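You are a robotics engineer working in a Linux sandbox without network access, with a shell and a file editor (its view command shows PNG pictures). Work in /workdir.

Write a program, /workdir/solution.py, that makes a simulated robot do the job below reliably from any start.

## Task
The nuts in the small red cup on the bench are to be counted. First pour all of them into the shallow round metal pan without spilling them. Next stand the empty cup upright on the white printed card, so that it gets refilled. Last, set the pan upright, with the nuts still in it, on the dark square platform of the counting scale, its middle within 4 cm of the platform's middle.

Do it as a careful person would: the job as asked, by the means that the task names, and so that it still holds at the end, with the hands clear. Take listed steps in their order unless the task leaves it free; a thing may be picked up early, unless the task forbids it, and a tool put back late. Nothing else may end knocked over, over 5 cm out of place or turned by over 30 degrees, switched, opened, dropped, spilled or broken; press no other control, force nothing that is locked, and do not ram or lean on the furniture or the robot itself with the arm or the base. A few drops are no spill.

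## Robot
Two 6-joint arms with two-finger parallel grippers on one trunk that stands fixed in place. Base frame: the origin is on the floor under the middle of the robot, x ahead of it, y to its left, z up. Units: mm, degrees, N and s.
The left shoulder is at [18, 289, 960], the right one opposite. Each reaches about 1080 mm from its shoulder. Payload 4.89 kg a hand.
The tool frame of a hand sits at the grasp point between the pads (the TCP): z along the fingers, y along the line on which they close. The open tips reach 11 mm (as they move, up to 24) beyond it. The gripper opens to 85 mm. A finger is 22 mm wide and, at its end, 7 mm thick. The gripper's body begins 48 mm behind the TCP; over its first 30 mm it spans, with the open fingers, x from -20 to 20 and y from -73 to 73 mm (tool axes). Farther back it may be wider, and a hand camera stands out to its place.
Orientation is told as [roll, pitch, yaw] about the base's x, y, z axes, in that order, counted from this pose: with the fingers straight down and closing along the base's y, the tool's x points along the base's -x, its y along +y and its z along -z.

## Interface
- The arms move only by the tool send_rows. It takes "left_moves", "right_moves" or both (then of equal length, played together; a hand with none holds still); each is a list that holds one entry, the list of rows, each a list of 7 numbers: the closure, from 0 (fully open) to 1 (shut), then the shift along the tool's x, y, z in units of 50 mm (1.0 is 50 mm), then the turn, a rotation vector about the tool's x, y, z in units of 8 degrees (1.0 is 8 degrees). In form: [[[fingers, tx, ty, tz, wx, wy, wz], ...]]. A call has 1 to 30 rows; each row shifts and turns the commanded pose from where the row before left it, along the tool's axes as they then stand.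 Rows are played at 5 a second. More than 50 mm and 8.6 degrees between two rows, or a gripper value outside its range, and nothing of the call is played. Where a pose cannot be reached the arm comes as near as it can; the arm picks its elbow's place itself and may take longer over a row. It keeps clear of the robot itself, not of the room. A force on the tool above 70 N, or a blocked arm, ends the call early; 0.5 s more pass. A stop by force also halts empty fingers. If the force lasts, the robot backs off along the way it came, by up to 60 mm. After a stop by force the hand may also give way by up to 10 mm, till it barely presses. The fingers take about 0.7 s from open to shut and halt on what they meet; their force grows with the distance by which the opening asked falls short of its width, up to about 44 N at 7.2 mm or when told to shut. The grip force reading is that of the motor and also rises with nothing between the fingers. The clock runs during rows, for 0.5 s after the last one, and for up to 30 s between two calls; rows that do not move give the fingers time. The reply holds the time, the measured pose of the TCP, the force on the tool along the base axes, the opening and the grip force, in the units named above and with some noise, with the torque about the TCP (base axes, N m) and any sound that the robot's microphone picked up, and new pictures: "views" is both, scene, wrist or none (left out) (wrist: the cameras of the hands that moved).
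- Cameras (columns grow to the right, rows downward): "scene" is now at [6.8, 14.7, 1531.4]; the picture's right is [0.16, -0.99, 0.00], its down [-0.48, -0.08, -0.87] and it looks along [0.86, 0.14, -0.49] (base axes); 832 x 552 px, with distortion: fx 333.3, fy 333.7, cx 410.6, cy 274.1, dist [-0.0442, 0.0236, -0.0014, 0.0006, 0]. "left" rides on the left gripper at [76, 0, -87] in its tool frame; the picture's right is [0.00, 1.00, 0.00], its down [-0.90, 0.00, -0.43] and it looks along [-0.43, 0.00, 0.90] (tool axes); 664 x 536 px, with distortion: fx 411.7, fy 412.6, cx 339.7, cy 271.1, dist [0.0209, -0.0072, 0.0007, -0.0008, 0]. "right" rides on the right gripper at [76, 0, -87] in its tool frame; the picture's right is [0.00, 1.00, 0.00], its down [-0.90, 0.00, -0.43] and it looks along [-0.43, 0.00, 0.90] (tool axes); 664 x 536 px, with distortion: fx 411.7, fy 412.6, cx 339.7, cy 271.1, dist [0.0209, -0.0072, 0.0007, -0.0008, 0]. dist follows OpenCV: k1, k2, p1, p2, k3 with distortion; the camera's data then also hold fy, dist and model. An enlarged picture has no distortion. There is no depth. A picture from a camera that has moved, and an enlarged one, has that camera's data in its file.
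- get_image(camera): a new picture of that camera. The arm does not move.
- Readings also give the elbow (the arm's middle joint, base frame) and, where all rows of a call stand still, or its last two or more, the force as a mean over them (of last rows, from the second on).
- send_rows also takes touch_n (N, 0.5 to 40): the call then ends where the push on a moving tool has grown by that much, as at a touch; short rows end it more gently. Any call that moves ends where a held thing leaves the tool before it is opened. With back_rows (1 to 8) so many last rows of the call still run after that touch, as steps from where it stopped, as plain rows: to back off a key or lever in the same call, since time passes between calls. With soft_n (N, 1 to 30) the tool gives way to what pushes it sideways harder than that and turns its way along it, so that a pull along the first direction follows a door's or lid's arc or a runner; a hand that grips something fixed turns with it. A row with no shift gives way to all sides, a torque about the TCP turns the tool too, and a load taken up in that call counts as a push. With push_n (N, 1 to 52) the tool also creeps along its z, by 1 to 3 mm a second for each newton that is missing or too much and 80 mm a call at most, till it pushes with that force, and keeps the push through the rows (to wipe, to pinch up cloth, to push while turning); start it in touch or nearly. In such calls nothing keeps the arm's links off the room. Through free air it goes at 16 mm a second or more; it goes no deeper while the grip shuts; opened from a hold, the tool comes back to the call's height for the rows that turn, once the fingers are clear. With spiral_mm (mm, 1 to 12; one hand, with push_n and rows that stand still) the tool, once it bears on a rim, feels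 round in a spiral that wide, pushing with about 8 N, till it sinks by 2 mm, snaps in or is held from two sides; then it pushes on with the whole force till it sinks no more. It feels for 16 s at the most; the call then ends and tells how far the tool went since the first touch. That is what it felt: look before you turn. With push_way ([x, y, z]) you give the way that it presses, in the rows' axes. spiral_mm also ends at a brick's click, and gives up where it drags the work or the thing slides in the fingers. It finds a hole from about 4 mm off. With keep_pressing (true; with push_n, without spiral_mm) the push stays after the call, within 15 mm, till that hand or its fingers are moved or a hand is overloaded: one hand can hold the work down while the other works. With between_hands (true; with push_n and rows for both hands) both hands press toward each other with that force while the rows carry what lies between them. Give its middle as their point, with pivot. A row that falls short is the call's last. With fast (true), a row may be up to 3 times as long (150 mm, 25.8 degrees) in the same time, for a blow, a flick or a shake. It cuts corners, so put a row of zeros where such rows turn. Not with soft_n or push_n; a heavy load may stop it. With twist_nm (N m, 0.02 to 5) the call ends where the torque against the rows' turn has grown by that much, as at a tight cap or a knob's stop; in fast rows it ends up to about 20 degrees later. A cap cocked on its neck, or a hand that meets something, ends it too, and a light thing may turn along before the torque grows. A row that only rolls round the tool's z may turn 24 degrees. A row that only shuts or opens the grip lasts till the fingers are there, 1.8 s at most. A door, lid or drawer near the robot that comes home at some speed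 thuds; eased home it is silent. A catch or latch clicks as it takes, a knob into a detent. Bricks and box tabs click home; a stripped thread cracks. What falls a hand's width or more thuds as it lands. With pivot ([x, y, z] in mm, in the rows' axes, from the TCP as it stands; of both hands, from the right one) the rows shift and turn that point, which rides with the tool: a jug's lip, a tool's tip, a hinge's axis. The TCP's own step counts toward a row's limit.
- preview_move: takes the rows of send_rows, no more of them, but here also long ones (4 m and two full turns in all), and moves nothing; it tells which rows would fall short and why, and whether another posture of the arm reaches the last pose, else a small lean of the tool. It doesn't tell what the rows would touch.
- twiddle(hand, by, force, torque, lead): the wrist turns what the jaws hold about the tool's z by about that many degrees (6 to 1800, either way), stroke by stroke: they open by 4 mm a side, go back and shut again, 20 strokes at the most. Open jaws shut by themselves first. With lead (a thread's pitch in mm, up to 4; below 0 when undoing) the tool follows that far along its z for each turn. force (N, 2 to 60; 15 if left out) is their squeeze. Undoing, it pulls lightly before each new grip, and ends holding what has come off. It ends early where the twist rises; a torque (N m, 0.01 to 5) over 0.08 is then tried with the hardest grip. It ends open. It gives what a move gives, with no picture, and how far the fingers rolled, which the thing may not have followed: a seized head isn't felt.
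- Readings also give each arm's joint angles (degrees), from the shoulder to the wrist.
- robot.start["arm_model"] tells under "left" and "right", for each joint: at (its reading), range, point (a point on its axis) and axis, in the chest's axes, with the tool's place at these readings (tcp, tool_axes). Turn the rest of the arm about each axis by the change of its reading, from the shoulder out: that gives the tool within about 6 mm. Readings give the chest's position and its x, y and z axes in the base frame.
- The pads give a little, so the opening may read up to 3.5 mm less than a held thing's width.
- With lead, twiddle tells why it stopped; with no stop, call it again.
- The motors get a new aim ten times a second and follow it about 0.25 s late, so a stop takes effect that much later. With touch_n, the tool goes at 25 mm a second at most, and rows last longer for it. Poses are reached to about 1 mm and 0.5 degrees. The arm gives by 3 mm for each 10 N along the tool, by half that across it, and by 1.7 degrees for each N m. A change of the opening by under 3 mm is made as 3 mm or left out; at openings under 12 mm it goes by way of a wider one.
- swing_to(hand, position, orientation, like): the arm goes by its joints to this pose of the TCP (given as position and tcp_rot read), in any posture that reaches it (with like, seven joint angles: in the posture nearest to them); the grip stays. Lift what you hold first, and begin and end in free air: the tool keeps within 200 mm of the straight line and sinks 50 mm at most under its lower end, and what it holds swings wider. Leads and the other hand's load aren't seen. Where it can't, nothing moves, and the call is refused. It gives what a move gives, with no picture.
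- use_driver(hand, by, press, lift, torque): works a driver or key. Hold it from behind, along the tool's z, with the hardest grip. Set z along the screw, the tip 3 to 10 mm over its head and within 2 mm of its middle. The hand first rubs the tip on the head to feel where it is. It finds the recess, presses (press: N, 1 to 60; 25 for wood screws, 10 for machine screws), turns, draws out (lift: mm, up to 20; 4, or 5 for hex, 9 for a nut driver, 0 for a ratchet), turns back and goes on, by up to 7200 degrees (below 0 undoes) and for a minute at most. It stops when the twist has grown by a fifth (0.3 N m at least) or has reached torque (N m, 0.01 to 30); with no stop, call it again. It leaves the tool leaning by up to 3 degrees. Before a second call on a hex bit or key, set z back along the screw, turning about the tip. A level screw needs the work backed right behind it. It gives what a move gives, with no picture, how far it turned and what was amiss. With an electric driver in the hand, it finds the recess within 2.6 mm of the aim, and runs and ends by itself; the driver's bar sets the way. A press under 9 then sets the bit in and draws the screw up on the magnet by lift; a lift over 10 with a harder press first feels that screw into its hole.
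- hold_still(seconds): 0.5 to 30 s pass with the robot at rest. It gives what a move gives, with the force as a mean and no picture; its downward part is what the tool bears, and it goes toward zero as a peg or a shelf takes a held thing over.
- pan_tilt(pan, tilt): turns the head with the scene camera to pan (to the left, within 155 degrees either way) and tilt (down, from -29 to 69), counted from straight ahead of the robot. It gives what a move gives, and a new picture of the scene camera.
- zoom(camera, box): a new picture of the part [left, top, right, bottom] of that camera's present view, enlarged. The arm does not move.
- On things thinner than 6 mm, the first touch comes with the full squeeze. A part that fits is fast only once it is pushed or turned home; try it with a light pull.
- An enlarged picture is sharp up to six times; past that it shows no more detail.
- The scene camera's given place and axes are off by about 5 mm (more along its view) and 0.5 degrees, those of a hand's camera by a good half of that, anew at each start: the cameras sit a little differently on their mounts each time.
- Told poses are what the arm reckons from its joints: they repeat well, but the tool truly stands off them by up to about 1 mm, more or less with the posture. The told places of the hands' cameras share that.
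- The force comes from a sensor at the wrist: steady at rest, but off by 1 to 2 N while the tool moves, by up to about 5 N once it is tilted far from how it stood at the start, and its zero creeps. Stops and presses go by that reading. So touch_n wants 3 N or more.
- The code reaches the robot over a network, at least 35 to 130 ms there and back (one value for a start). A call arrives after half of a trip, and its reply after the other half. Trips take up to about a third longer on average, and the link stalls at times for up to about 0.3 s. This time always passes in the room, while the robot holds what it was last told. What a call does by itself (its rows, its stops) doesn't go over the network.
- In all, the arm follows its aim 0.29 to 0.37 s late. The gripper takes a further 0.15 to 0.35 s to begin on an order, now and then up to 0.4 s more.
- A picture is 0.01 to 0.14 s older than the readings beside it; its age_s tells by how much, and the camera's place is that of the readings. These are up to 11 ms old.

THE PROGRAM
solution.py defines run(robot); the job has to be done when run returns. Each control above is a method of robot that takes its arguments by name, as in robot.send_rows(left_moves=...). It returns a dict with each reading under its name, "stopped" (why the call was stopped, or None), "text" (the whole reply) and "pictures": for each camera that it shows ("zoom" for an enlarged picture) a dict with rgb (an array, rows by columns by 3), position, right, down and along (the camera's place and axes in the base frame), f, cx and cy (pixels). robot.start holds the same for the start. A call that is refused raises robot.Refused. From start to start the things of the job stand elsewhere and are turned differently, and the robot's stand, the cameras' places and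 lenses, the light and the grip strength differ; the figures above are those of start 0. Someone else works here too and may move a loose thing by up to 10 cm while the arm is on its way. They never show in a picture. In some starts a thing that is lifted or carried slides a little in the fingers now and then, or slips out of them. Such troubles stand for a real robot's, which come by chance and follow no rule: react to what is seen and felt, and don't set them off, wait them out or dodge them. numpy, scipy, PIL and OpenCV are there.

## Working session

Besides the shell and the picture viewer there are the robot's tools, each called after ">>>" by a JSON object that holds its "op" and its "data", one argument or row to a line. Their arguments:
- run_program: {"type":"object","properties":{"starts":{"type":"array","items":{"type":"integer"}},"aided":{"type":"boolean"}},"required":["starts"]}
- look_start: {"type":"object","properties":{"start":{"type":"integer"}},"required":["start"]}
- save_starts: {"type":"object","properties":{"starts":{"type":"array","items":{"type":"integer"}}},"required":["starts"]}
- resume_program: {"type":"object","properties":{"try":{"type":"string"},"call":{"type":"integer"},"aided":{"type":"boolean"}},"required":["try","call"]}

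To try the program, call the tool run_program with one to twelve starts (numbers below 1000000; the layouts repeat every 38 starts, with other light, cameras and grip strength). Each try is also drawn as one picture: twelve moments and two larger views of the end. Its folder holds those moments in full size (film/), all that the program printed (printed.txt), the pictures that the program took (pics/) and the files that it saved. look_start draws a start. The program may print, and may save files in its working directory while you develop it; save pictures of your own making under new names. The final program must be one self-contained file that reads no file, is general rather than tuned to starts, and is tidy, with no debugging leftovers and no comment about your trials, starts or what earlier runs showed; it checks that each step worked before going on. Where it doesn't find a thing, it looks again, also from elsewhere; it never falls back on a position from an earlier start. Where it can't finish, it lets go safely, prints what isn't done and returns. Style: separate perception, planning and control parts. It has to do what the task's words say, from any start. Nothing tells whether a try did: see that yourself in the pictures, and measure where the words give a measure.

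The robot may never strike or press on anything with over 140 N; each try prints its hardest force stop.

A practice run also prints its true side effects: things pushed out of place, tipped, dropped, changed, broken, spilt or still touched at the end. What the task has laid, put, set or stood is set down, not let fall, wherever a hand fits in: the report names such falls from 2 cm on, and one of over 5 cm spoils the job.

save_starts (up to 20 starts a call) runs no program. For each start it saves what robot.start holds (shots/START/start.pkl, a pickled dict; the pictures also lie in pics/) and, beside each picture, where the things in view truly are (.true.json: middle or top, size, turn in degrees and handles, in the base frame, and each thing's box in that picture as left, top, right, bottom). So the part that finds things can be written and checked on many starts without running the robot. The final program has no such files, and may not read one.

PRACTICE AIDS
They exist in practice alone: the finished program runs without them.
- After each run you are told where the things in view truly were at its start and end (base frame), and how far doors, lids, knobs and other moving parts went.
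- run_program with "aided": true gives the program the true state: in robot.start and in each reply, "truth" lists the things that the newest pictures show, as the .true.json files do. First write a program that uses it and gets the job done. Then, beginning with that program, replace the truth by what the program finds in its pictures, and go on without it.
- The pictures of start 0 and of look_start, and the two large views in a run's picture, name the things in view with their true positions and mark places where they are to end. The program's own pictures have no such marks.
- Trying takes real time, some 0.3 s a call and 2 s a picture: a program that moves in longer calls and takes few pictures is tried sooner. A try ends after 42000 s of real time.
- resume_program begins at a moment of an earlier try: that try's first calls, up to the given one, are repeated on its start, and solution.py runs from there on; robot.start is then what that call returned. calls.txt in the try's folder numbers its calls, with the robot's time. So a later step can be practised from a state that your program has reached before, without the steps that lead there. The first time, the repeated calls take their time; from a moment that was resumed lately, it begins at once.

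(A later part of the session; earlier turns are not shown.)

View /workdir/dev/sheet0.png

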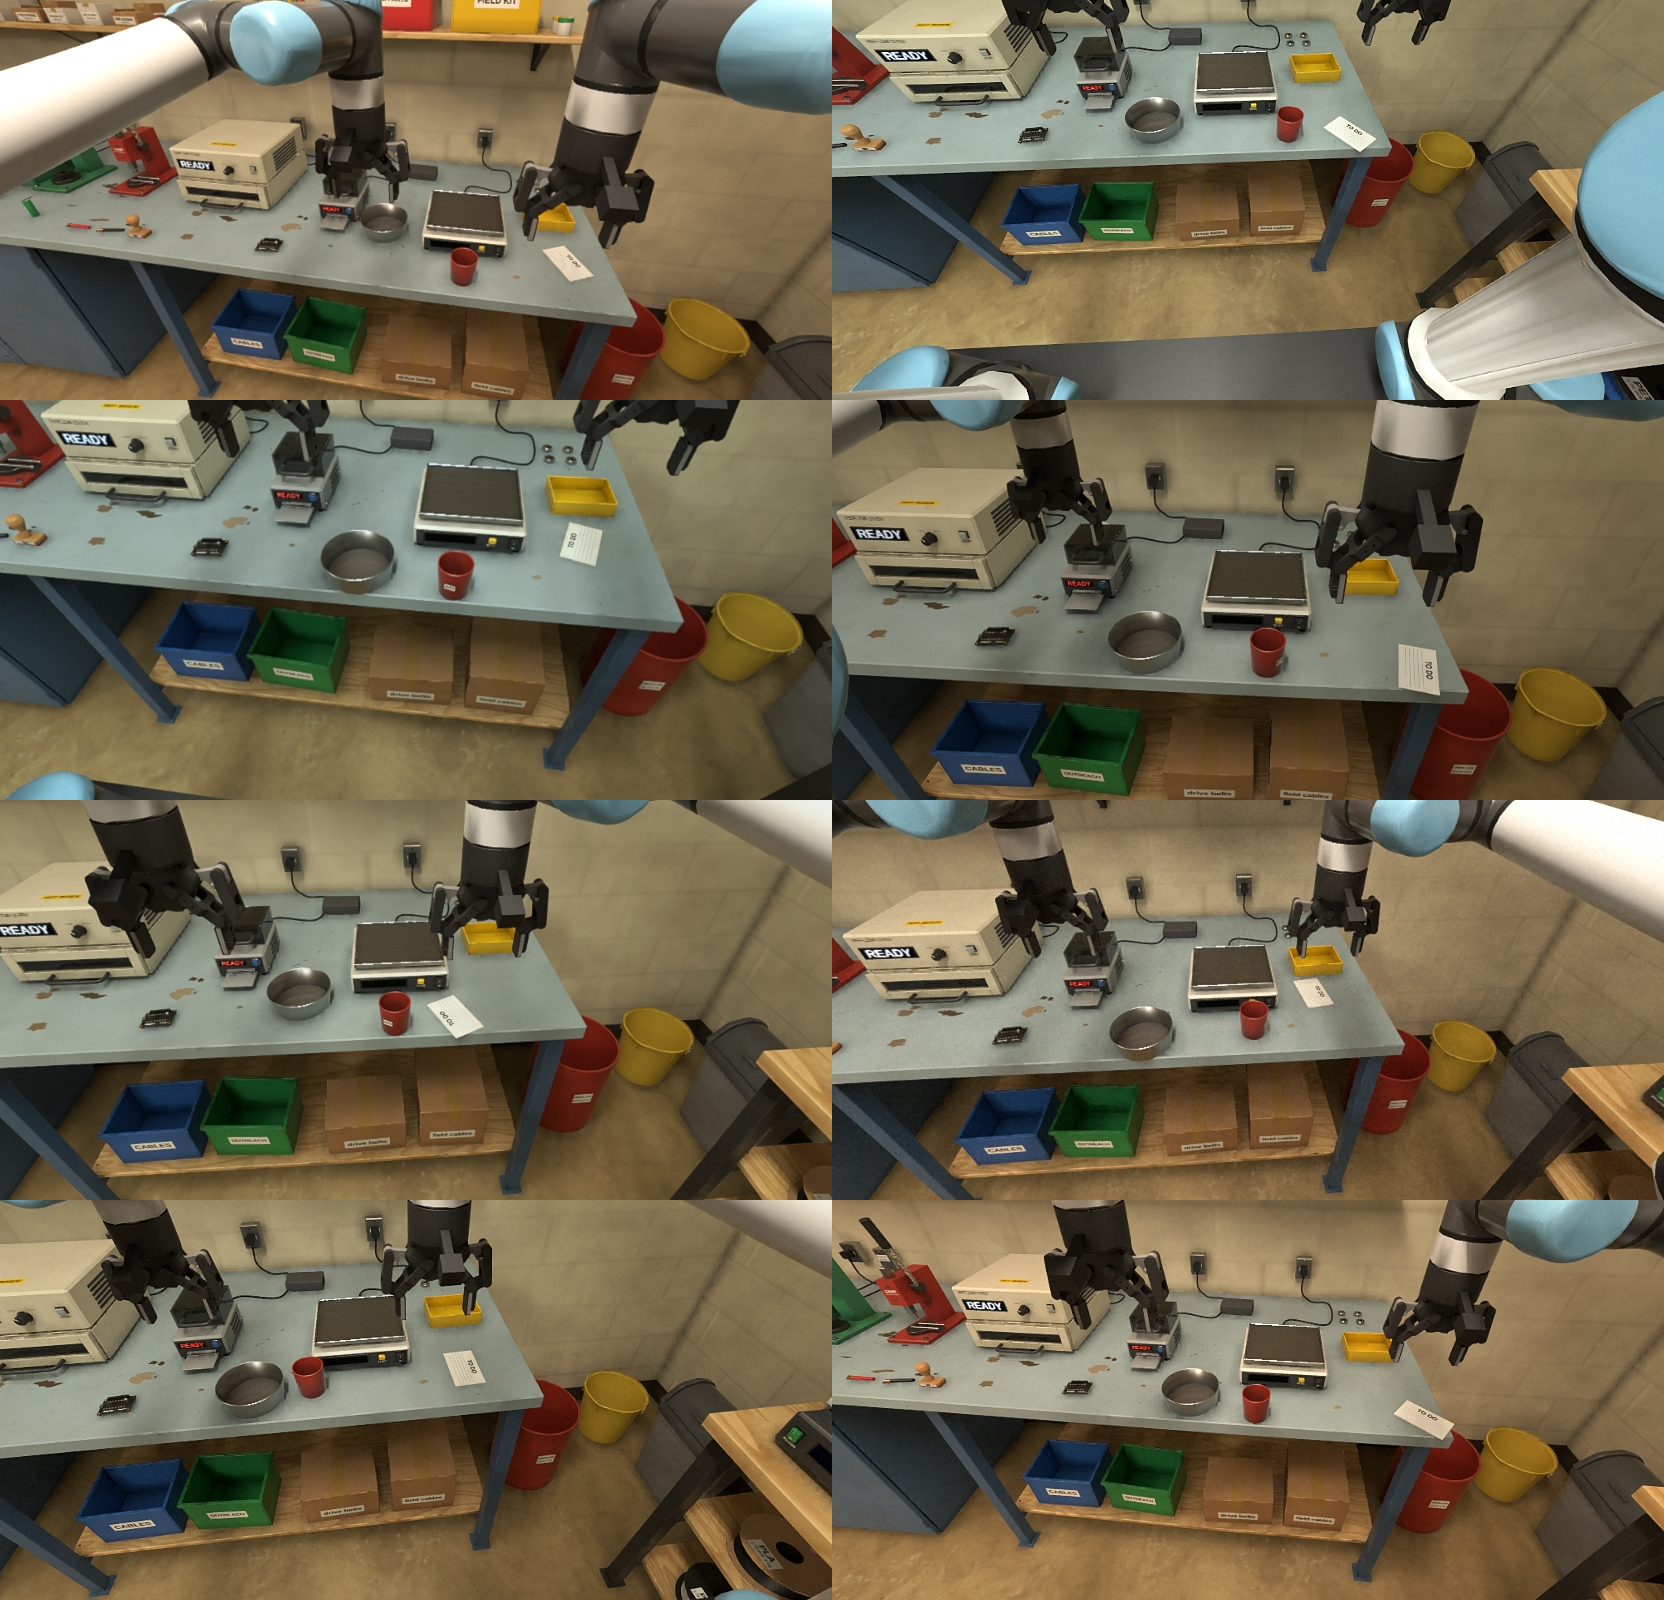

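View /workdir/dev/sheet1.png

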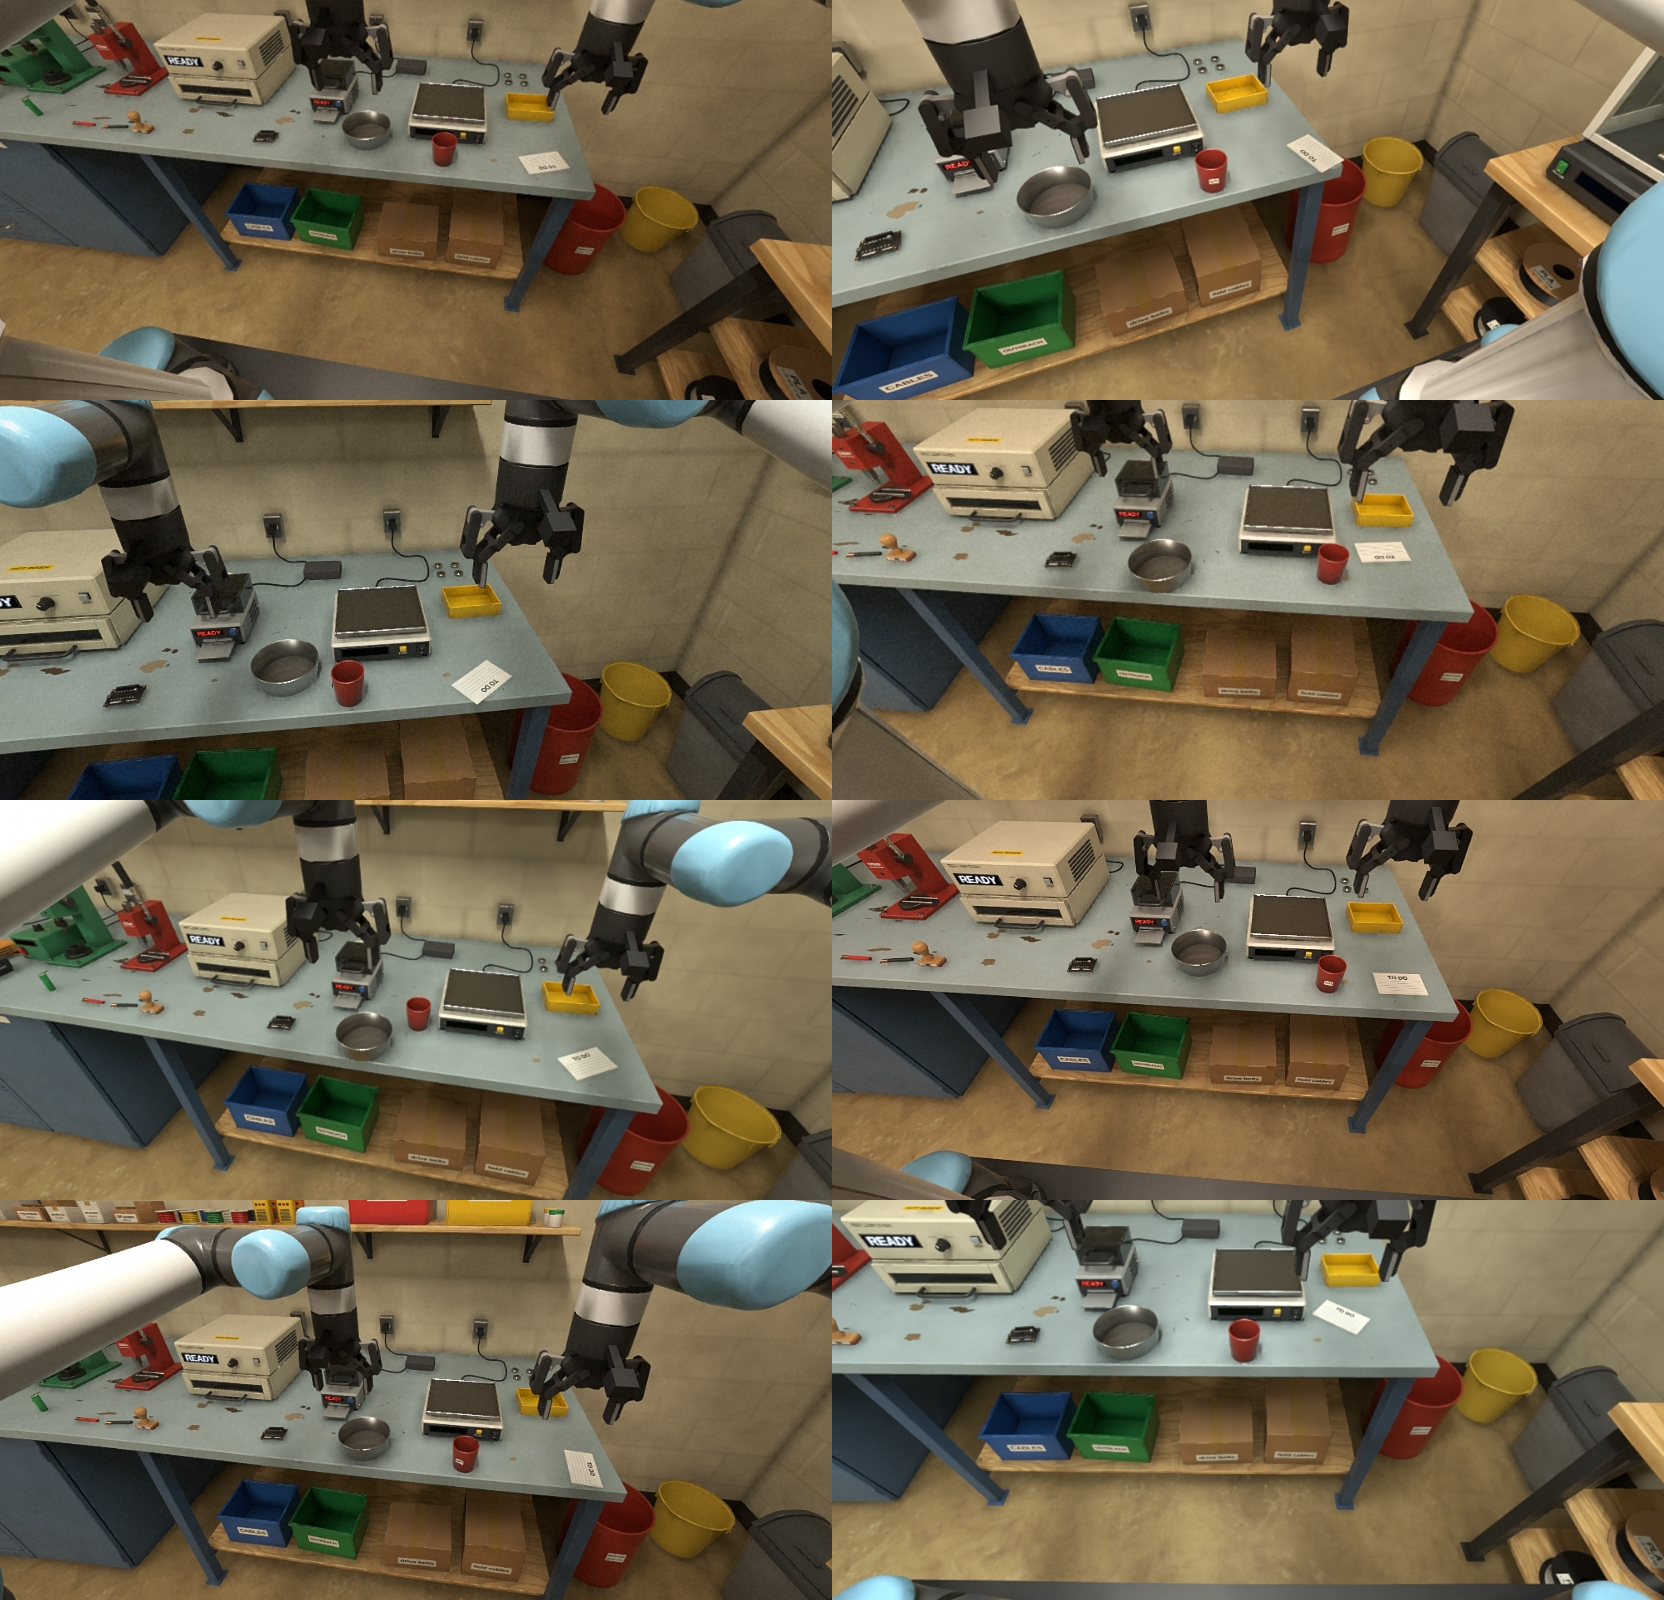

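```bash
cd /workdir; cat > dev/layout.py <<'E'
import pickle, json, numpy as np, cv2
tiles=[]
for s in range(38):
    T={}
    for c in ['scene','left','right']:
        for t in json.load(open(f'shots/{s}/pics/000_{c}.true.json'))['things']: T[t['name']]=t
    im=np.full((200,330,3),255,np.uint8)
    P=lambda x,y:(int((500-y)/3.1),int((1080-x)/3.1))
    sc=T['counting scale pan top']['top']
    cv2.rectangle(im,P(sc[0]-90,sc[1]-100),P(sc[0]+90,sc[1]+100),(50,50,50),-1)
    cv2.rectangle(im,P(sc[0]-150,sc[1]-115),P(sc[0]+110,sc[1]+115),(150,150,150),1)
    c=T['nut cup']['centre']; cv2.circle(im,P(*c[:2]),11,(0,0,255),-1)
    p=T['soil pan']['centre']; cv2.circle(im,P(*p[:2]),24,(160,160,160),-1)
    k=T['test card']; a=np.radians(k['yaw']); R=np.array([[np.cos(a),-np.sin(a)],[np.sin(a),np.cos(a)]])
    pts=[P(*(np.array(k['centre'][:2])+R@np.array([sx*63,sy*38]))) for sx,sy in [(1,1),(1,-1),(-1,-1),(-1,1)]]
    cv2.polylines(im,[np.array(pts)],True,(255,0,0),1)
    cv2.putText(im,f"{s} d={np.hypot(c[0]-p[0],c[1]-p[1]):.0f}",(5,15),0,.5,(0,0,0),1)
    cv2.rectangle(im,(0,0),(329,199),(0,0,0),1)
    tiles.append(im)
tiles+= [tiles[0]*0]*2
cv2.imwrite('dev/layout.png',np.vstack([np.hstack(tiles[i:i+5]) for i in range(0,40,5)]))
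E
python3 dev/layout.py; cat shots/3/pics/000_left.true.json; cat shots/1/pics/000_right.true.json
```

```text
{"time_s": 0.0, "things": [{"name": "nut cup", "centre": [644.0, -7.0, 898.0], "size": [70.0, 68.0, 75.0], "yaw": -44.0, "tilt": 0, "foot_top_z": [860.0, 935.0], "box": [0, 185, 64, 276]}, {"name": "soil pan", "centre": [675.0, 245.0, 885.0], "size": [150.0, 146.0, 50.0], "yaw": -5.0, "tilt": 0, "foot_top_z": [860.0, 910.0], "box": [194, 180, 349, 326]}, {"name": "test card", "centre": [656.0, -314.0, 861.0], "size": [127.0, 76.0, 2.0], "yaw": 167.0, "tilt": 0, "foot_top_z": [860.0, 862.0]}, {"name": "counting scale pan top", "top": [870.0, 20.0, 932.0], "size": [200.0, 180.0], "yaw": -90.0}, {"name": "label printer print key", "centre": [839.0, 387.0, 910.0], "moves": "slides", "axis": [1.0, 0.0, 0.0], "now": -0.0, "shut_open": [0.0, 3.0], "box": [400, 385, 414, 398]}, {"name": "label printer lid", "centre": [946.0, 430.0, 965.0], "handles": [[860.0, 430.0, 957.0]], "moves": "turns", "axis": [0.0, 1.0, 0.0], "pivot": [1011.0, 430.0, 930.0], "now": -0.0, "shut_open": [0.0, 100.0], "box": [387, 434, 514, 546]}, {"name": "pasted circuit board", "centre": [690.0, 590.0, 868.0], "size": [70.0, 50.0, 16.0], "yaw": -85.0, "tilt": 0, "foot_top_z": [860.0, 876.0], "box": [562, 231, 638, 281]}]}{"time_s": 0.0, "things": [{"name": "nut cup", "centre": [659.0, -169.0, 898.0], "size": [70.0, 68.0, 75.0], "yaw": -5.0, "tilt": 0, "foot_top_z": [860.0, 935.0], "box": [435, 232, 519, 319]}, {"name": "soil pan", "centre": [710.0, 200.0, 885.0], "size": [150.0, 146.0, 50.0], "yaw": 0.0, "tilt": 0, "foot_top_z": [860.0, 910.0]}, {"name": "test card", "centre": [657.0, -344.0, 861.0], "size": [127.0, 76.0, 2.0], "yaw": -142.0, "tilt": 0, "foot_top_z": [860.0, 862.0], "box": [244,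 193, 368, 313]}, {"name": "counting scale pan top", "top": [870.0, -30.0, 932.0], "size": [200.0, 180.0], "yaw": -90.0}, {"name": "counting scale switch", "centre": [743.0, -125.0, 896.0], "moves": "turns", "axis": [0.0, 1.0, 0.0], "pivot": [745.0, -125.0, 896.0], "now": -0.0, "shut_open": [0.0, 24.0], "box": [489, 330, 506, 334]}, {"name": "counting scale tare key", "centre": [744.0, -80.0, 900.0], "moves": "slides", "axis": [1.0, 0.0, 0.0], "now": -0.0, "shut_open": [0.0, 3.0], "box": [532, 335, 550, 345]}]}
```

View /workdir/dev/layout.png

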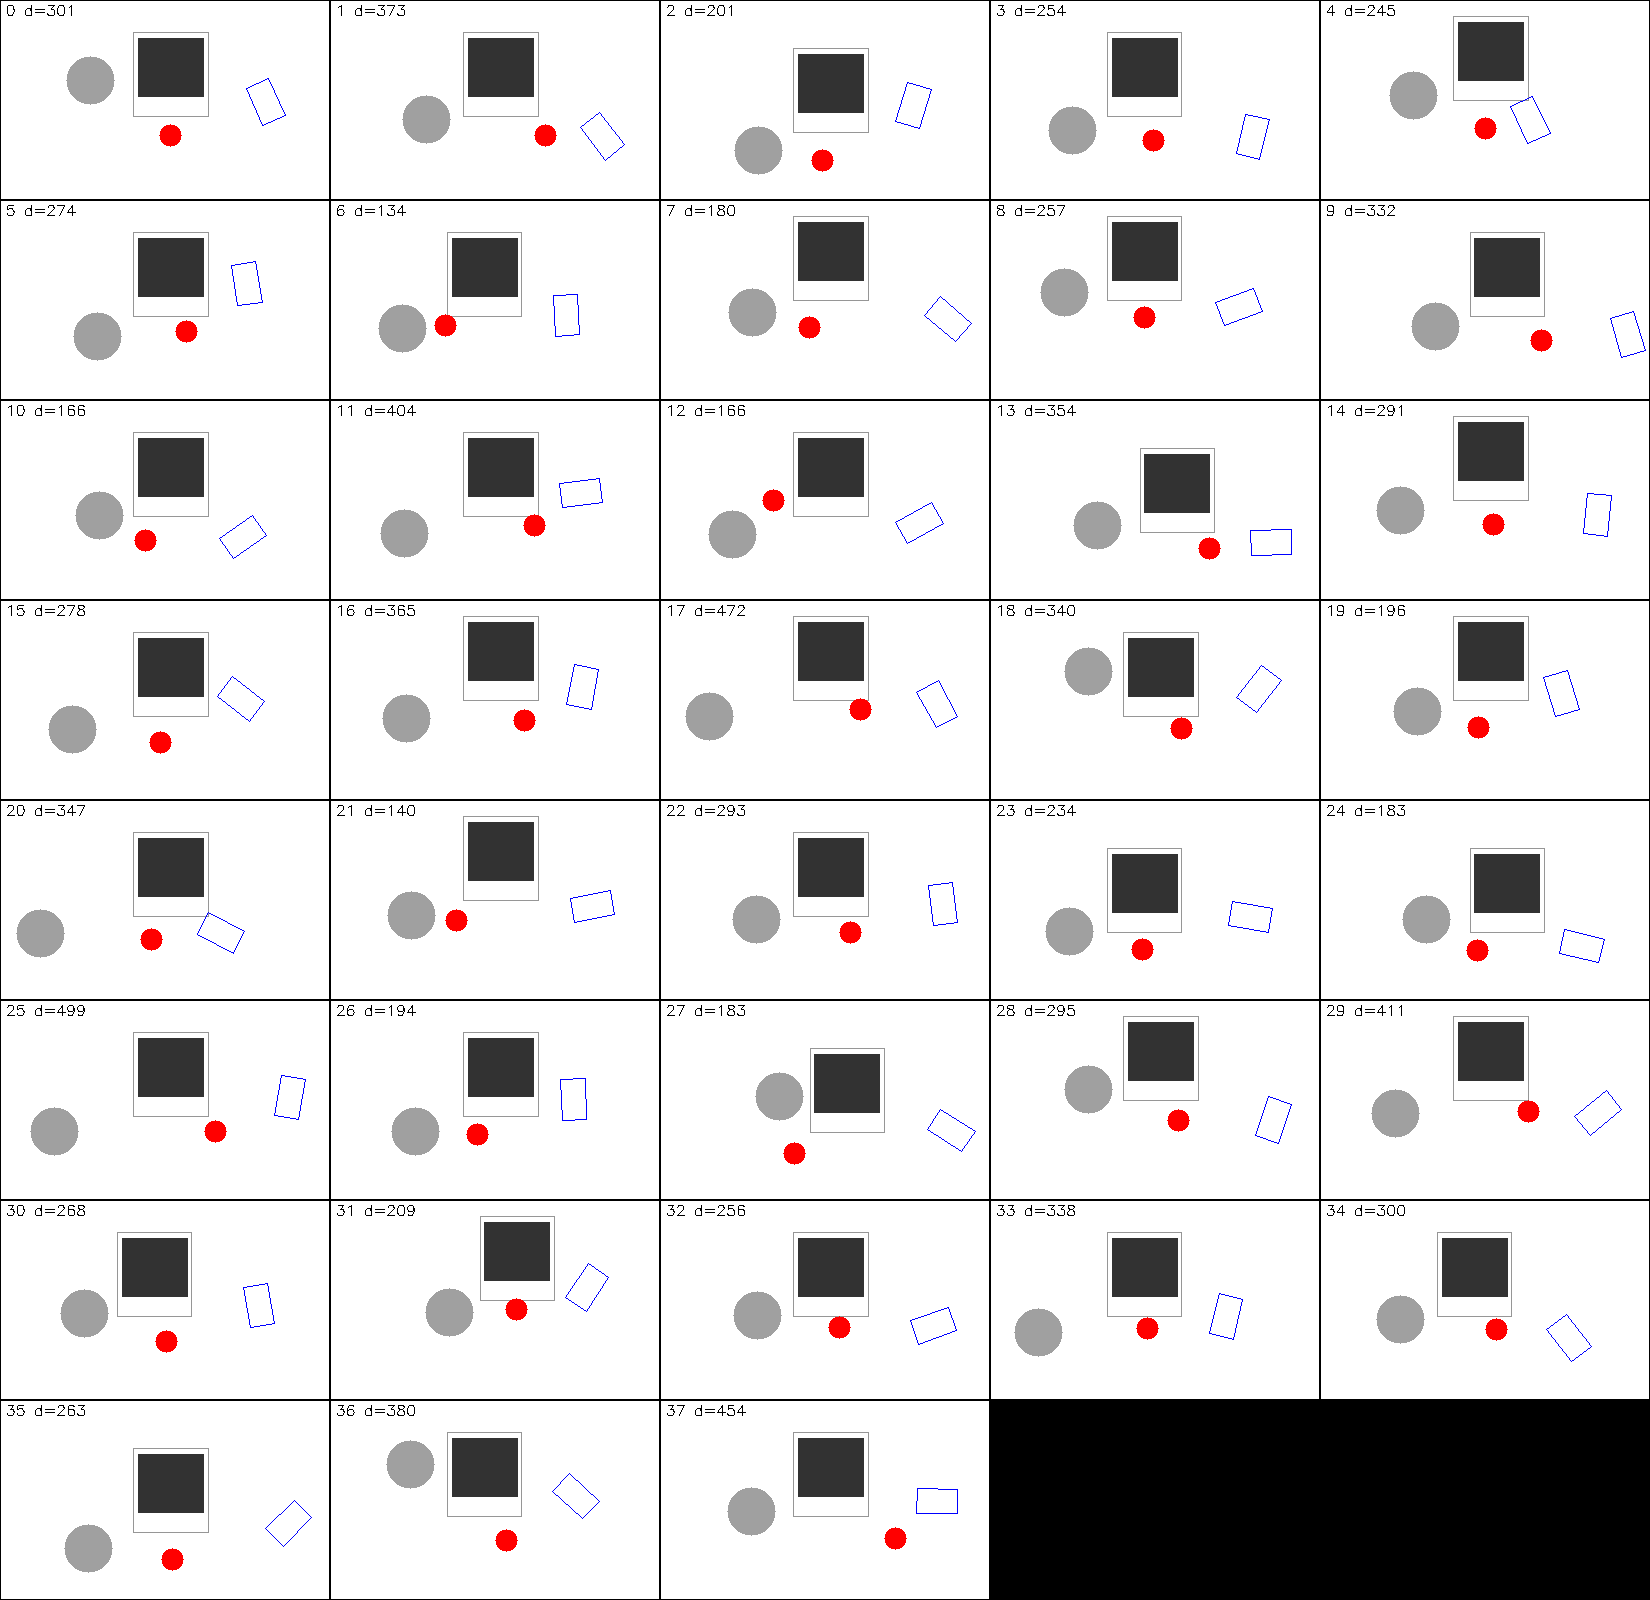

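```bash
cd /workdir; cat > dev/lib.py <<'E'
import numpy as np, cv2, pickle
from scipy.spatial.transform import Rotation as Rot
UP=np.array([0,0,1.]); R0=np.diag([-1.,1,-1]); M=np.diag([1.,-1,1])
def rot_from_reading(rpy): return Rot.from_euler('xyz',rpy,degrees=True).as_matrix()@R0
def reading_from_rot(R): return Rot.from_matrix(R@R0).as_euler('xyz',degrees=True)
def turn(axis,deg):
    axis=np.asarray(axis,float); return Rot.from_rotvec(axis/np.linalg.norm(axis)*np.radians(deg)).as_matrix()
def side_rot(az,pitch):
    "tool z along azimuth az, pitched down; camera on top"
    h=np.array([np.cos(np.radians(az)),np.sin(np.radians(az)),0]); c,s=np.cos(np.radians(pitch)),np.sin(np.radians(pitch))
    z=c*h-s*UP; x=s*h+c*UP
    return np.column_stack([x,np.cross(z,x),z])
BASE=np.array([60,-420,960.]); A2,A3,D4,D5,D6=425.,392.,134.,100.,242.
LO=np.array([-170,-95,2,-66,-170,-175.]); HI=np.array([170,112,164,273,170,175.])
def ik(hand,P,R,flip):
    P=np.array(P,float); x=R[...,0]; z=R[...,2]
    if hand=='left': P=P@M; x=x@M; z=z@M
    W=P-D6*z-BASE
    r=np.hypot(W[...,0],W[...,1])
    q1=np.arctan2(W[...,1],W[...,0])-np.arcsin(np.clip(D4/r,-1,1))
    o=np.zeros_like(q1)
    u=np.stack([np.cos(q1),np.sin(q1),o],-1); n=np.stack([-np.sin(q1),np.cos(q1),o],-1)
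    q5=np.arccos(np.clip((z*n).sum(-1),-1,1))*(-1 if flip else 1)
    sg=-1 if flip else 1
    al=np.arctan2(sg*(z*u).sum(-1),-sg*z[...,2])
    e=np.cos(al)[...,None]*u+np.sin(al)[...,None]*UP
    a=((W-D5*e)*u).sum(-1); b=(W-D5*e)[...,2]
    c3=(a*a+b*b-A2**2-A3**2)/(2*A2*A3)
    q3=np.arccos(np.clip(c3,-1,1)); q2=np.arctan2(a,b)-np.arctan2(A3*np.sin(q3),A2+A3*np.cos(q3))
    q4=(al+q2+q3+np.radians(76.5))%(2*np.pi)-np.radians(76.5)
    q6=np.arctan2((np.cross(-e,x)*z).sum(-1),(-e*x).sum(-1))
    q=np.degrees(np.stack([q1,q2,q3,q4,q5,q6],-1))
    return q, (c3<1)&(q>LO).all(-1)&(q<HI).all(-1)
def seven(q): return [float(v) for v in (q[0],q[1],0,q[2],q[3],q[4],q[5])]
class Bot:
    def __init__(s,robot):
        s.r=robot; s.last=robot.start; s.grip={'left':0.,'right':0.}; s.n=0; s.truth={}
        s.note(robot.start)
    def note(s,rep):
        for k,v in rep.items():
            if k not in('pictures',): s.last={**s.last,k:v}
        for t in rep.get('truth',[]) or []: s.truth[t['name']]=t
        return rep
    def pose(s,h): return np.array(s.last[h+'_position']),rot_from_reading(s.last[h+'_tcp_rot'])
    def rows(s,h,poses,step=40,ang=7,grip=None):
        P,R=s.pose(h); rows=[]
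        g=s.grip[h] if grip is None else grip
        for P1,R1 in poses:
            P1=np.array(P1,float); rv=Rot.from_matrix(R.T@R1).as_rotvec()
            n=max(1,int(np.ceil(max(np.linalg.norm(P1-P)/step,np.degrees(np.linalg.norm(rv))/ang))))
            d=(P1-P)/n
            for i in range(n):
                rows.append([g,*(R.T@d/50),*(np.degrees(rv)/n/8)]); R=R@Rot.from_rotvec(rv/n).as_matrix()
            P=P1
        return [[float(v) for v in r] for r in rows]
    def go(s,h,poses,step=40,ang=7,grip=None,**kw):
        rows=s.rows(h,poses,step,ang,grip)
        if grip is not None: s.grip[h]=grip
        for i in range(0,len(rows),30):
            rep=s.note(s.r.send_rows(**{h+'_moves':[rows[i:i+30]]},**kw))
            if rep['stopped']: print('STOPPED',rep['stopped']); break
        P,R=s.pose(h)
        print(f"go {h} t={rep['t']} err",np.round(P-poses[-1][0],1),np.round(np.degrees(Rot.from_matrix(R@poses[-1][1].T).as_rotvec()),1),'q',rep[h+'_joint angles'],'F',rep[h+'_ft_force'],rep[h+'_wrist_torque'],'w',rep[h+'_width'],rep[h+'_finger_force'])
        return rep
    def fingers(s,h,g,n=1):
        s.grip[h]=g; rep=s.note(s.r.send_rows(**{h+'_moves':[[[g,0,0,0,0,0,0]]*n]}))
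        print('fingers',h,g,rep['t'],rep[h+'_width'],rep[h+'_finger_force'],rep[h+'_ft_force'],rep['stopped']); return rep
    def swing(s,h,P,R,flip):
        q,ok=ik(h,P,R,flip); print('swing',np.round(q),ok)
        rep=s.note(s.r.swing_to(hand=h,position=[float(v) for v in P],orientation=[float(v) for v in reading_from_rot(R)],like=seven(q)))
        print(rep['text']); return rep
    def snap(s,cam,name,box=None):
        rep=s.note(s.r.get_image(camera=cam) if box is None else s.r.zoom(camera=cam,box=box))
        p=rep['pictures'][cam if box is None else 'zoom']
        cv2.imwrite(f'x_{name}.png',p['rgb'][...,::-1]); pickle.dump({**p,'truth':dict(s.truth)},open(f'x_{name}.pkl','wb'))
        return p
def project(p,X):
    d=np.asarray(X,float)-p['position']; x=d@p['right']/(d@p['along']); y=d@p['down']/(d@p['along'])
    k1,k2,p1,p2,k3=p.get('dist',[0]*5); r2=x*x+y*y; g=1+k1*r2+k2*r2*r2+k3*r2**3
    return np.stack([p['f']*(x*g+2*p1*x*y+p2*(r2+2*x*x))+p['cx'],p.get('fy',p['f'])*(y*g+p1*(r2+2*y*y)+2*p2*x*y)+p['cy']],-1)
def zoom_at(b,cam,X,half,name):
    p=b.note(b.r.get_image(camera=cam))['pictures'][cam]; u,v=project(p,X); r=half*p['f']/np.linalg.norm(X-p['position'])
    H,W=p['rgb'].shape[:2]
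    return b.snap(cam,name,[int(max(0,u-r*1.3)),int(max(0,v-r)),int(min(W,u+r*1.3)),int(min(H,v+r))])
E
cat > dev/e1.py <<'E'
def run(robot):
    b=Bot(robot)
    print(robot.start['truth'])
    for h in('left','right'): print(ik(h,*b.pose(h),False),b.last[h+'_joint angles'])
    cup=np.array(b.truth['nut cup']['centre']); pan=np.array(b.truth['soil pan']['centre'])
    zoom_at(b,'scene',cup,60,'cup_scene'); zoom_at(b,'scene',pan,100,'pan_scene')
    b.go('left',[([pan[0]-20,pan[1],1100],R0)])
    b.snap('left','pan_left')
    b.go('left',[([450,400,1240],R0)])
    R=side_rot(20,25)
    b.swing('right',np.array([520,-130,1150.]),R,True)
    b.snap('scene','flip')
    G=cup+[0,0,8]
    b.go('right',[(G-100*R[:,2]+[0,0,40],R)])
    b.snap('right','pre'); b.snap('scene','pre_scene')
    b.go('right',[(G-60*R[:,2],R),(G,R)],step=15)
    b.snap('right','at')
    for w in (72,68,66,64,62,58):
        b.fingers('right',1-w/85,3)
    b.snap('right','held')
    print(robot.hold_still(seconds=1)['text'])
    b.go('right',[(G+[0,0,40],R)],step=10)
    print(robot.hold_still(seconds=1)['text'])
    zoom_at(b,'scene',G+[-50,0,60],130,'held_scene')
    b.snap('right','lifted')
E
cat > dev/mk.sh <<'E'
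#!/bin/bash
cd /workdir; cat "$@" > solution.py
E
chmod +x dev/mk.sh; dev/mk.sh dev/lib.py dev/e1.py
```

```text
(no output)
```

>>> {"op": "run_program", "data": {
  "starts": [0],
  "aided": true
}}

```text
start 0: the program ran to its end; ended at 28 s after 27 calls; force stops 0; side effects: nut cup is still touched; picture: runs/003_start0/film.png
truly, at the start (base frame, mm): nut cup middle [661.0, -30.0, 898.0], turned 127.0 degrees; soil pan middle [829.0, 220.0, 885.0], turned 96.0 degrees; test card middle [764.0, -324.0, 861.0], turned -156.0 degrees; counting scale pan top top [870.0, -30.0, 932.0], turned -90.0 degrees
truly, at the end (base frame, mm): nut cup middle [661.0, -31.0, 916.0], turned 122.0 degrees; soil pan middle [829.0, 220.0, 885.0], turned 96.0 degrees; test card middle [764.0, -324.0, 861.0], turned -156.0 degrees; counting scale pan top top [870.0, -30.0, 932.0], turned -90.0 degrees; counting scale tare key middle [744.0, -80.0, 900.0], slid to -0.0 (shut 0.0, open 3.0); counting scale switch middle [743.0, -125.0, 896.0], turned to -0.0 degrees (shut 0.0, open 24.0); counting scale pan middle [870.0, -30.0, 931.0], slid to 0.0 (shut -1.0, open 7.0); counting scale middle [870.0, -30.0, 890.0], turned -90.0 degrees; label printer print key middle [839.0, 337.0, 910.0], slid to -0.0 (shut 0.0, open 3.0); parts tray middle [960.0, -300.0, 880.0], turned -88.0 degrees
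truly, parts that move: label printer print key slides from 0 (shut) to 3 (open) mm: -0 at the start, -0 to -0 on the way, -0 at the end; label printer lid turns from 0 (shut) to 100 (open) degrees: -0 at the start, -0 to -0 on the way, -0 at the end; counting scale pan slides from -1 (shut) to 7 (open) mm: 0 at the start, 0 to 0 on the way, 0 at the end; counting scale tare key slides from 0 (shut) to 3 (open) mm: -0 at the start, -0 to -0 on the way, -0 at the end; counting scale switch turns from 0 (shut) to 24 (open) degrees: -0 at the start, -0 to -0 on the way, -0 at the end
 0.0], [0.0, 1.0, 0.0], [0.0, 0.0, 1.0]]
head pan, tilt: [9.0, 29.0]
go right t=11.8 err [-0.6 -0.1  0.5] [-0.  -0.1 -0.1] q [24.0, 13.4, 0.0, 105.9, 4.3, -93.7, 1.7] F [-0.7, 0.2, 2.6] [-0.06, 0.34, 0.0] w 85.2 0.1
go right t=14.6 err [0.2 0.1 0.2] [-0.   0.1  0. ] q [23.2, 29.9, 0.0, 95.9, 10.6, -93.0, 1.4] F [-0.5, -0.4, 2.3] [-0.04, 0.31, 0.08] w 85.2 0.0
fingers right 0.15294117647058825 16.2 72.4 0.0 [-0.5, -0.3, 2.4] None
fingers right 0.19999999999999996 17.5 68.4 0.1 [-0.3, -0.6, 2.2] None
fingers right 0.22352941176470587 18.7 67.2 7.2 [-0.9, -0.3, 2.4] None
fingers right 0.24705882352941178 20.9 67.2 21.3 [-1.1, -0.9, 2.4] None
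fingers right 0.2705882352941177 22.2 67.2 25.6 [-1.1, -0.7, 2.6] None
fingers right 0.3176470588235294 23.5 67.2 42.9 [-0.8, -0.8, 2.4] None
t: 25.1
left_position: [449.0, 398.6, 1238.7]
left_tcp_rot: [-0.1, 0.0, -0.1]
left_ft_force: [-0.2, 0.4, -0.4]
left_mean force: [-0.12, 0.31, -0.31]
left_wrist_torque: [-0.07, -0.04, 0.0]
left_width: 85.2
left_finger_force: 0.0
left_joint angles: [-17.1, -15.1, 0.0, 88.7, 73.6, 89.9, -17.1]
left_elbow: [-43.0, 381.0, 1370.0]
right_position: [660.8, -29.9, 906.2]
right_tcp_rot: [0.1, 65.0, -160.0]
right_ft_force: [-0.7, -0.5, 2.3]
right_mean force: [-0.61, -0.61, 2.45]
right_wrist_torque: [-0.02, 0.31, 0.09]
right_width: 67.2
right_finger_force: 42.6
right_joint angles: [23.2, 29.9, 0.0, 95.9, 10.7, -93.0, 1.4]
right_elbow: [252.0, -330.1, 1329.1]
chest position: [0.2, -0.1, 959.9]
chest axes: [[1.0, 0.0, 0.0], [0.0, 1.0, 0.0], [0.0, 0.0, 1.0]]
head pan, tilt: [9.0, 29.0]
go right t=26.5 err [ 0.5  0.2 -0.3] [-0.1  0.1 -0.1] q [23.2, 27.0, 0.0, 93.7, 5.5, -93.0, 1.4] F [-0.4, -0.3, 0.2] [-0.01, 0.3, 0.05] w 68.0 44.1
t: 28.1
left_position: [449.1, 398.6, 1238.6]
left_tcp_rot: [-0.1, 0.0, -0.1]
left_ft_force: [-0.1, 0.3, -1.0]
left_mean force: [-0.12, 0.28, -0.53]
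left_wrist_torque: [-0.05, -0.03, 0.0]
left_width: 85.2
left_finger_force: 0.0
left_joint angles: [-17.1, -15.1, 0.0, 88.7, 73.6, 89.9, -17.1]
left_elbow: [-43.0, 381.0, 1370.0]
right_position: [661.5, -29.8, 945.7]
right_tcp_rot: [0.1, 65.0, -160.0]
right_ft_force: [-0.3, -0.2, 0.2]
right_mean force: [-0.18, -0.16, 0.04]
right_wrist_torque: [-0.01, 0.31, 0.05]
right_width: 68.0
right_finger_force: 43.8
right_joint angles: [23.2, 27.0, 0.0, 93.7, 5.6, -93.0, 1.4]
right_elbow: [235.0, -337.0, 1339.0]
chest position: [0.2, -0.1, 959.9]
chest axes: [[1.0, 0.0, 0.0], [0.0, 1.0, 0.0], [0.0, 0.0, 1.0]]
head pan, tilt: [9.0, 29.0]
```

```bash
cd /workdir; ls runs/003_start0 runs/003_start0/*/ | head -70; head -c 1800 runs/003_start0/printed.txt; cat runs/003_start0/calls.txt | head -30
cat > dev/mont.py <<'E'
import sys, cv2, numpy as np
out=sys.argv[1]; cols=int(sys.argv[2]); W=int(sys.argv[3]); fs=sys.argv[4:]
H=int(W*0.78); T=[]
for f in fs:
    im=cv2.imread(f); s=min(W/im.shape[1],H/im.shape[0]); im=cv2.resize(im,None,fx=s,fy=s,interpolation=cv2.INTER_AREA if s<1 else cv2.INTER_CUBIC)
    t=np.zeros((H,W,3),np.uint8); t[:im.shape[0],:im.shape[1]]=im[:H,:W]; cv2.putText(t,f.split('/')[-1][:-4],(4,16),0,.5,(0,255,0),1); T.append(t)
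while len(T)%cols: T.append(T[0]*0)
cv2.imwrite(out,np.vstack([np.hstack(T[i:i+cols]) for i in range(0,len(T),cols)]))
E
```

```text
runs/003_start0:
calls.txt
film
film.png
pics
printed.txt
solution.py
x_at.pkl
x_at.png
x_cup_scene.pkl
x_cup_scene.png
x_flip.pkl
x_flip.png
x_held.pkl
x_held.png
x_held_scene.pkl
x_held_scene.png
x_lifted.pkl
x_lifted.png
x_pan_left.pkl
x_pan_left.png
x_pan_scene.pkl
x_pan_scene.png
x_pre.pkl
x_pre.png
x_pre_scene.pkl
x_pre_scene.png

runs/003_start0/film/:
00_0s.png
01_0s.png
02_0s.png
03_0s.png
04_6s.png
05_10s.png
06_12s.png
07_17s.png
08_23s.png
09_23s.png
10_28s.png
11_28s.png

runs/003_start0/pics/:
000_left.json
000_left.png
000_right.json
000_right.png
000_scene.json
000_scene.png
001_scene.json
001_scene.png
002_zoom.json
002_zoom.png
003_scene.json
003_scene.png
004_zoom.json
004_zoom.png
006_left.json
006_left.png
010_scene.json
010_scene.png
012_right.json
012_right.png
013_scene.json
013_scene.png
015_right.json
015_right.png
024_right.json
024_right.png
028_scene.json
[{'name': 'nut cup', 'centre': [661.0, -30.0, 898.0], 'size': [70.0, 68.0, 75.0], 'yaw': 127.0, 'tilt': 0, 'foot_top_z': [860.0, 935.0]}, {'name': 'soil pan', 'centre': [829.0, 220.0, 885.0], 'size': [150.0, 146.0, 50.0], 'yaw': 96.0, 'tilt': 0, 'foot_top_z': [860.0, 910.0]}, {'name': 'test card', 'centre': [764.0, -324.0, 861.0], 'size': [127.0, 76.0, 2.0], 'yaw': -156.0, 'tilt': 0, 'foot_top_z': [860.0, 862.0]}, {'name': 'counting scale pan top', 'top': [870.0, -30.0, 932.0], 'size': [200.0, 180.0], 'yaw': -90.0}]
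(array([17.88500457, -3.77596092, 79.06148384, 75.31606756, 89.90477907,
       17.78502995]), np.True_) [17.9, -3.7, 0.0, 79.0, 75.3, 89.9, 17.8]
(array([ 24.00786241, -10.83497264,  82.01876653,  71.26516657,
        89.81730213,  24.00799215]), np.True_) [24.0, -10.8, 0.0, 82.0, 71.2, 89.8, 24.0]
go left t=3.0 err [0.5 0.4 0.7] [-0.1  0.1 -0.1] q [4.9, 40.7, 0.0, 40.5, 81.1, 89.9, 4.8] F [-0.3, 0.3, -0.2] [-0.06, -0.04, -0.01] w 85.2 0.0
go left t=5.8 err [-0.9 -1.4 -1.5] [-0.2 -0.2 -0. ] q [-17.2, -15.2, 0.0, 88.9, 73.8, 89.7, -17.2] F [-0.2, 0.3, -0.4] [-0.04, -0.04, 0.0] w 85.2 0.0
swing [ 17.  -6. 102. -19. -87.  -1.] True
t: 10.1
left_position: [449.0, 398.6, 1238.7]
left_tcp_rot: [-0.1, 0.0, -0.1]
left_ft_force: [-0.5, 0.3, -0.1]
left_wrist_torque: [-0.05, -0.08, 0.0]
left_width: 85.2
left_finger_force: 0.1
left_joint angles: [-17.1, -15.1, 0.0, 88.7, 73.6, 89.9, -17.1]
left_elbow: [-43.0, 381.1, 1370.2]
right_position: [520.2, -129.5, 1149.6]
right_tcp_rot: [0.0, 65.0, -160.0]
right_ft_force: [-0.4, -0.5, 2.5]
right_wrist_torque: [-0.02, 0.38, 0.1]
right_width: 85.2
right_finger_force: 0.1
right_joint angles: [16.6, -5.7, 0.0, 101.6, -19.2, -87.0, -1.4]
right_elbow: [16.9, -425.1, 1382.9]
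chest position: [0.2, -0.1, 959.9]
chest axes: [[1.0, 0.0, 01 0.1 s get_image
2 0.1 s zoom
3 0.2 s get_image
4 0.3 s zoom
5 3.0 s send_rows
6 3.0 s get_image
7 5.8 s send_rows
8 10.1 s swing_to
9 10.1 s get_image
10 11.8 s send_rows
11 11.8 s get_image
12 11.9 s get_image
13 14.6 s send_rows
14 14.6 s get_image
15 16.2 s send_rows
16 17.5 s send_rows
17 18.7 s send_rows
18 20.9 s send_rows
19 22.2 s send_rows
20 23.5 s send_rows
21 23.5 s get_image
22 25.1 s hold_still
23 26.5 s send_rows
24 28.1 s hold_still
25 28.1 s get_image
26 28.2 s zoom
27 28.2 s get_image
```

```bash
cd /workdir/runs/003_start0; python3 ../../dev/mont.py ../../dev/m.png 3 600 x_cup_scene.png x_pan_scene.png x_pan_left.png x_flip.png x_pre.png x_pre_scene.png x_at.png x_lifted.png x_held_scene.png; cat pics/002_zoom.json
```

```text
{"position": [6.8, 14.7, 1531.4], "right": [0.1565, -0.9877, 0.0], "down": [-0.4796, -0.076, -0.8742], "along": [0.8634, 0.1368, -0.4855], "f": 4104.5, "cx": -276.7, "cy": -875.0, "age_s": 0.034}
```

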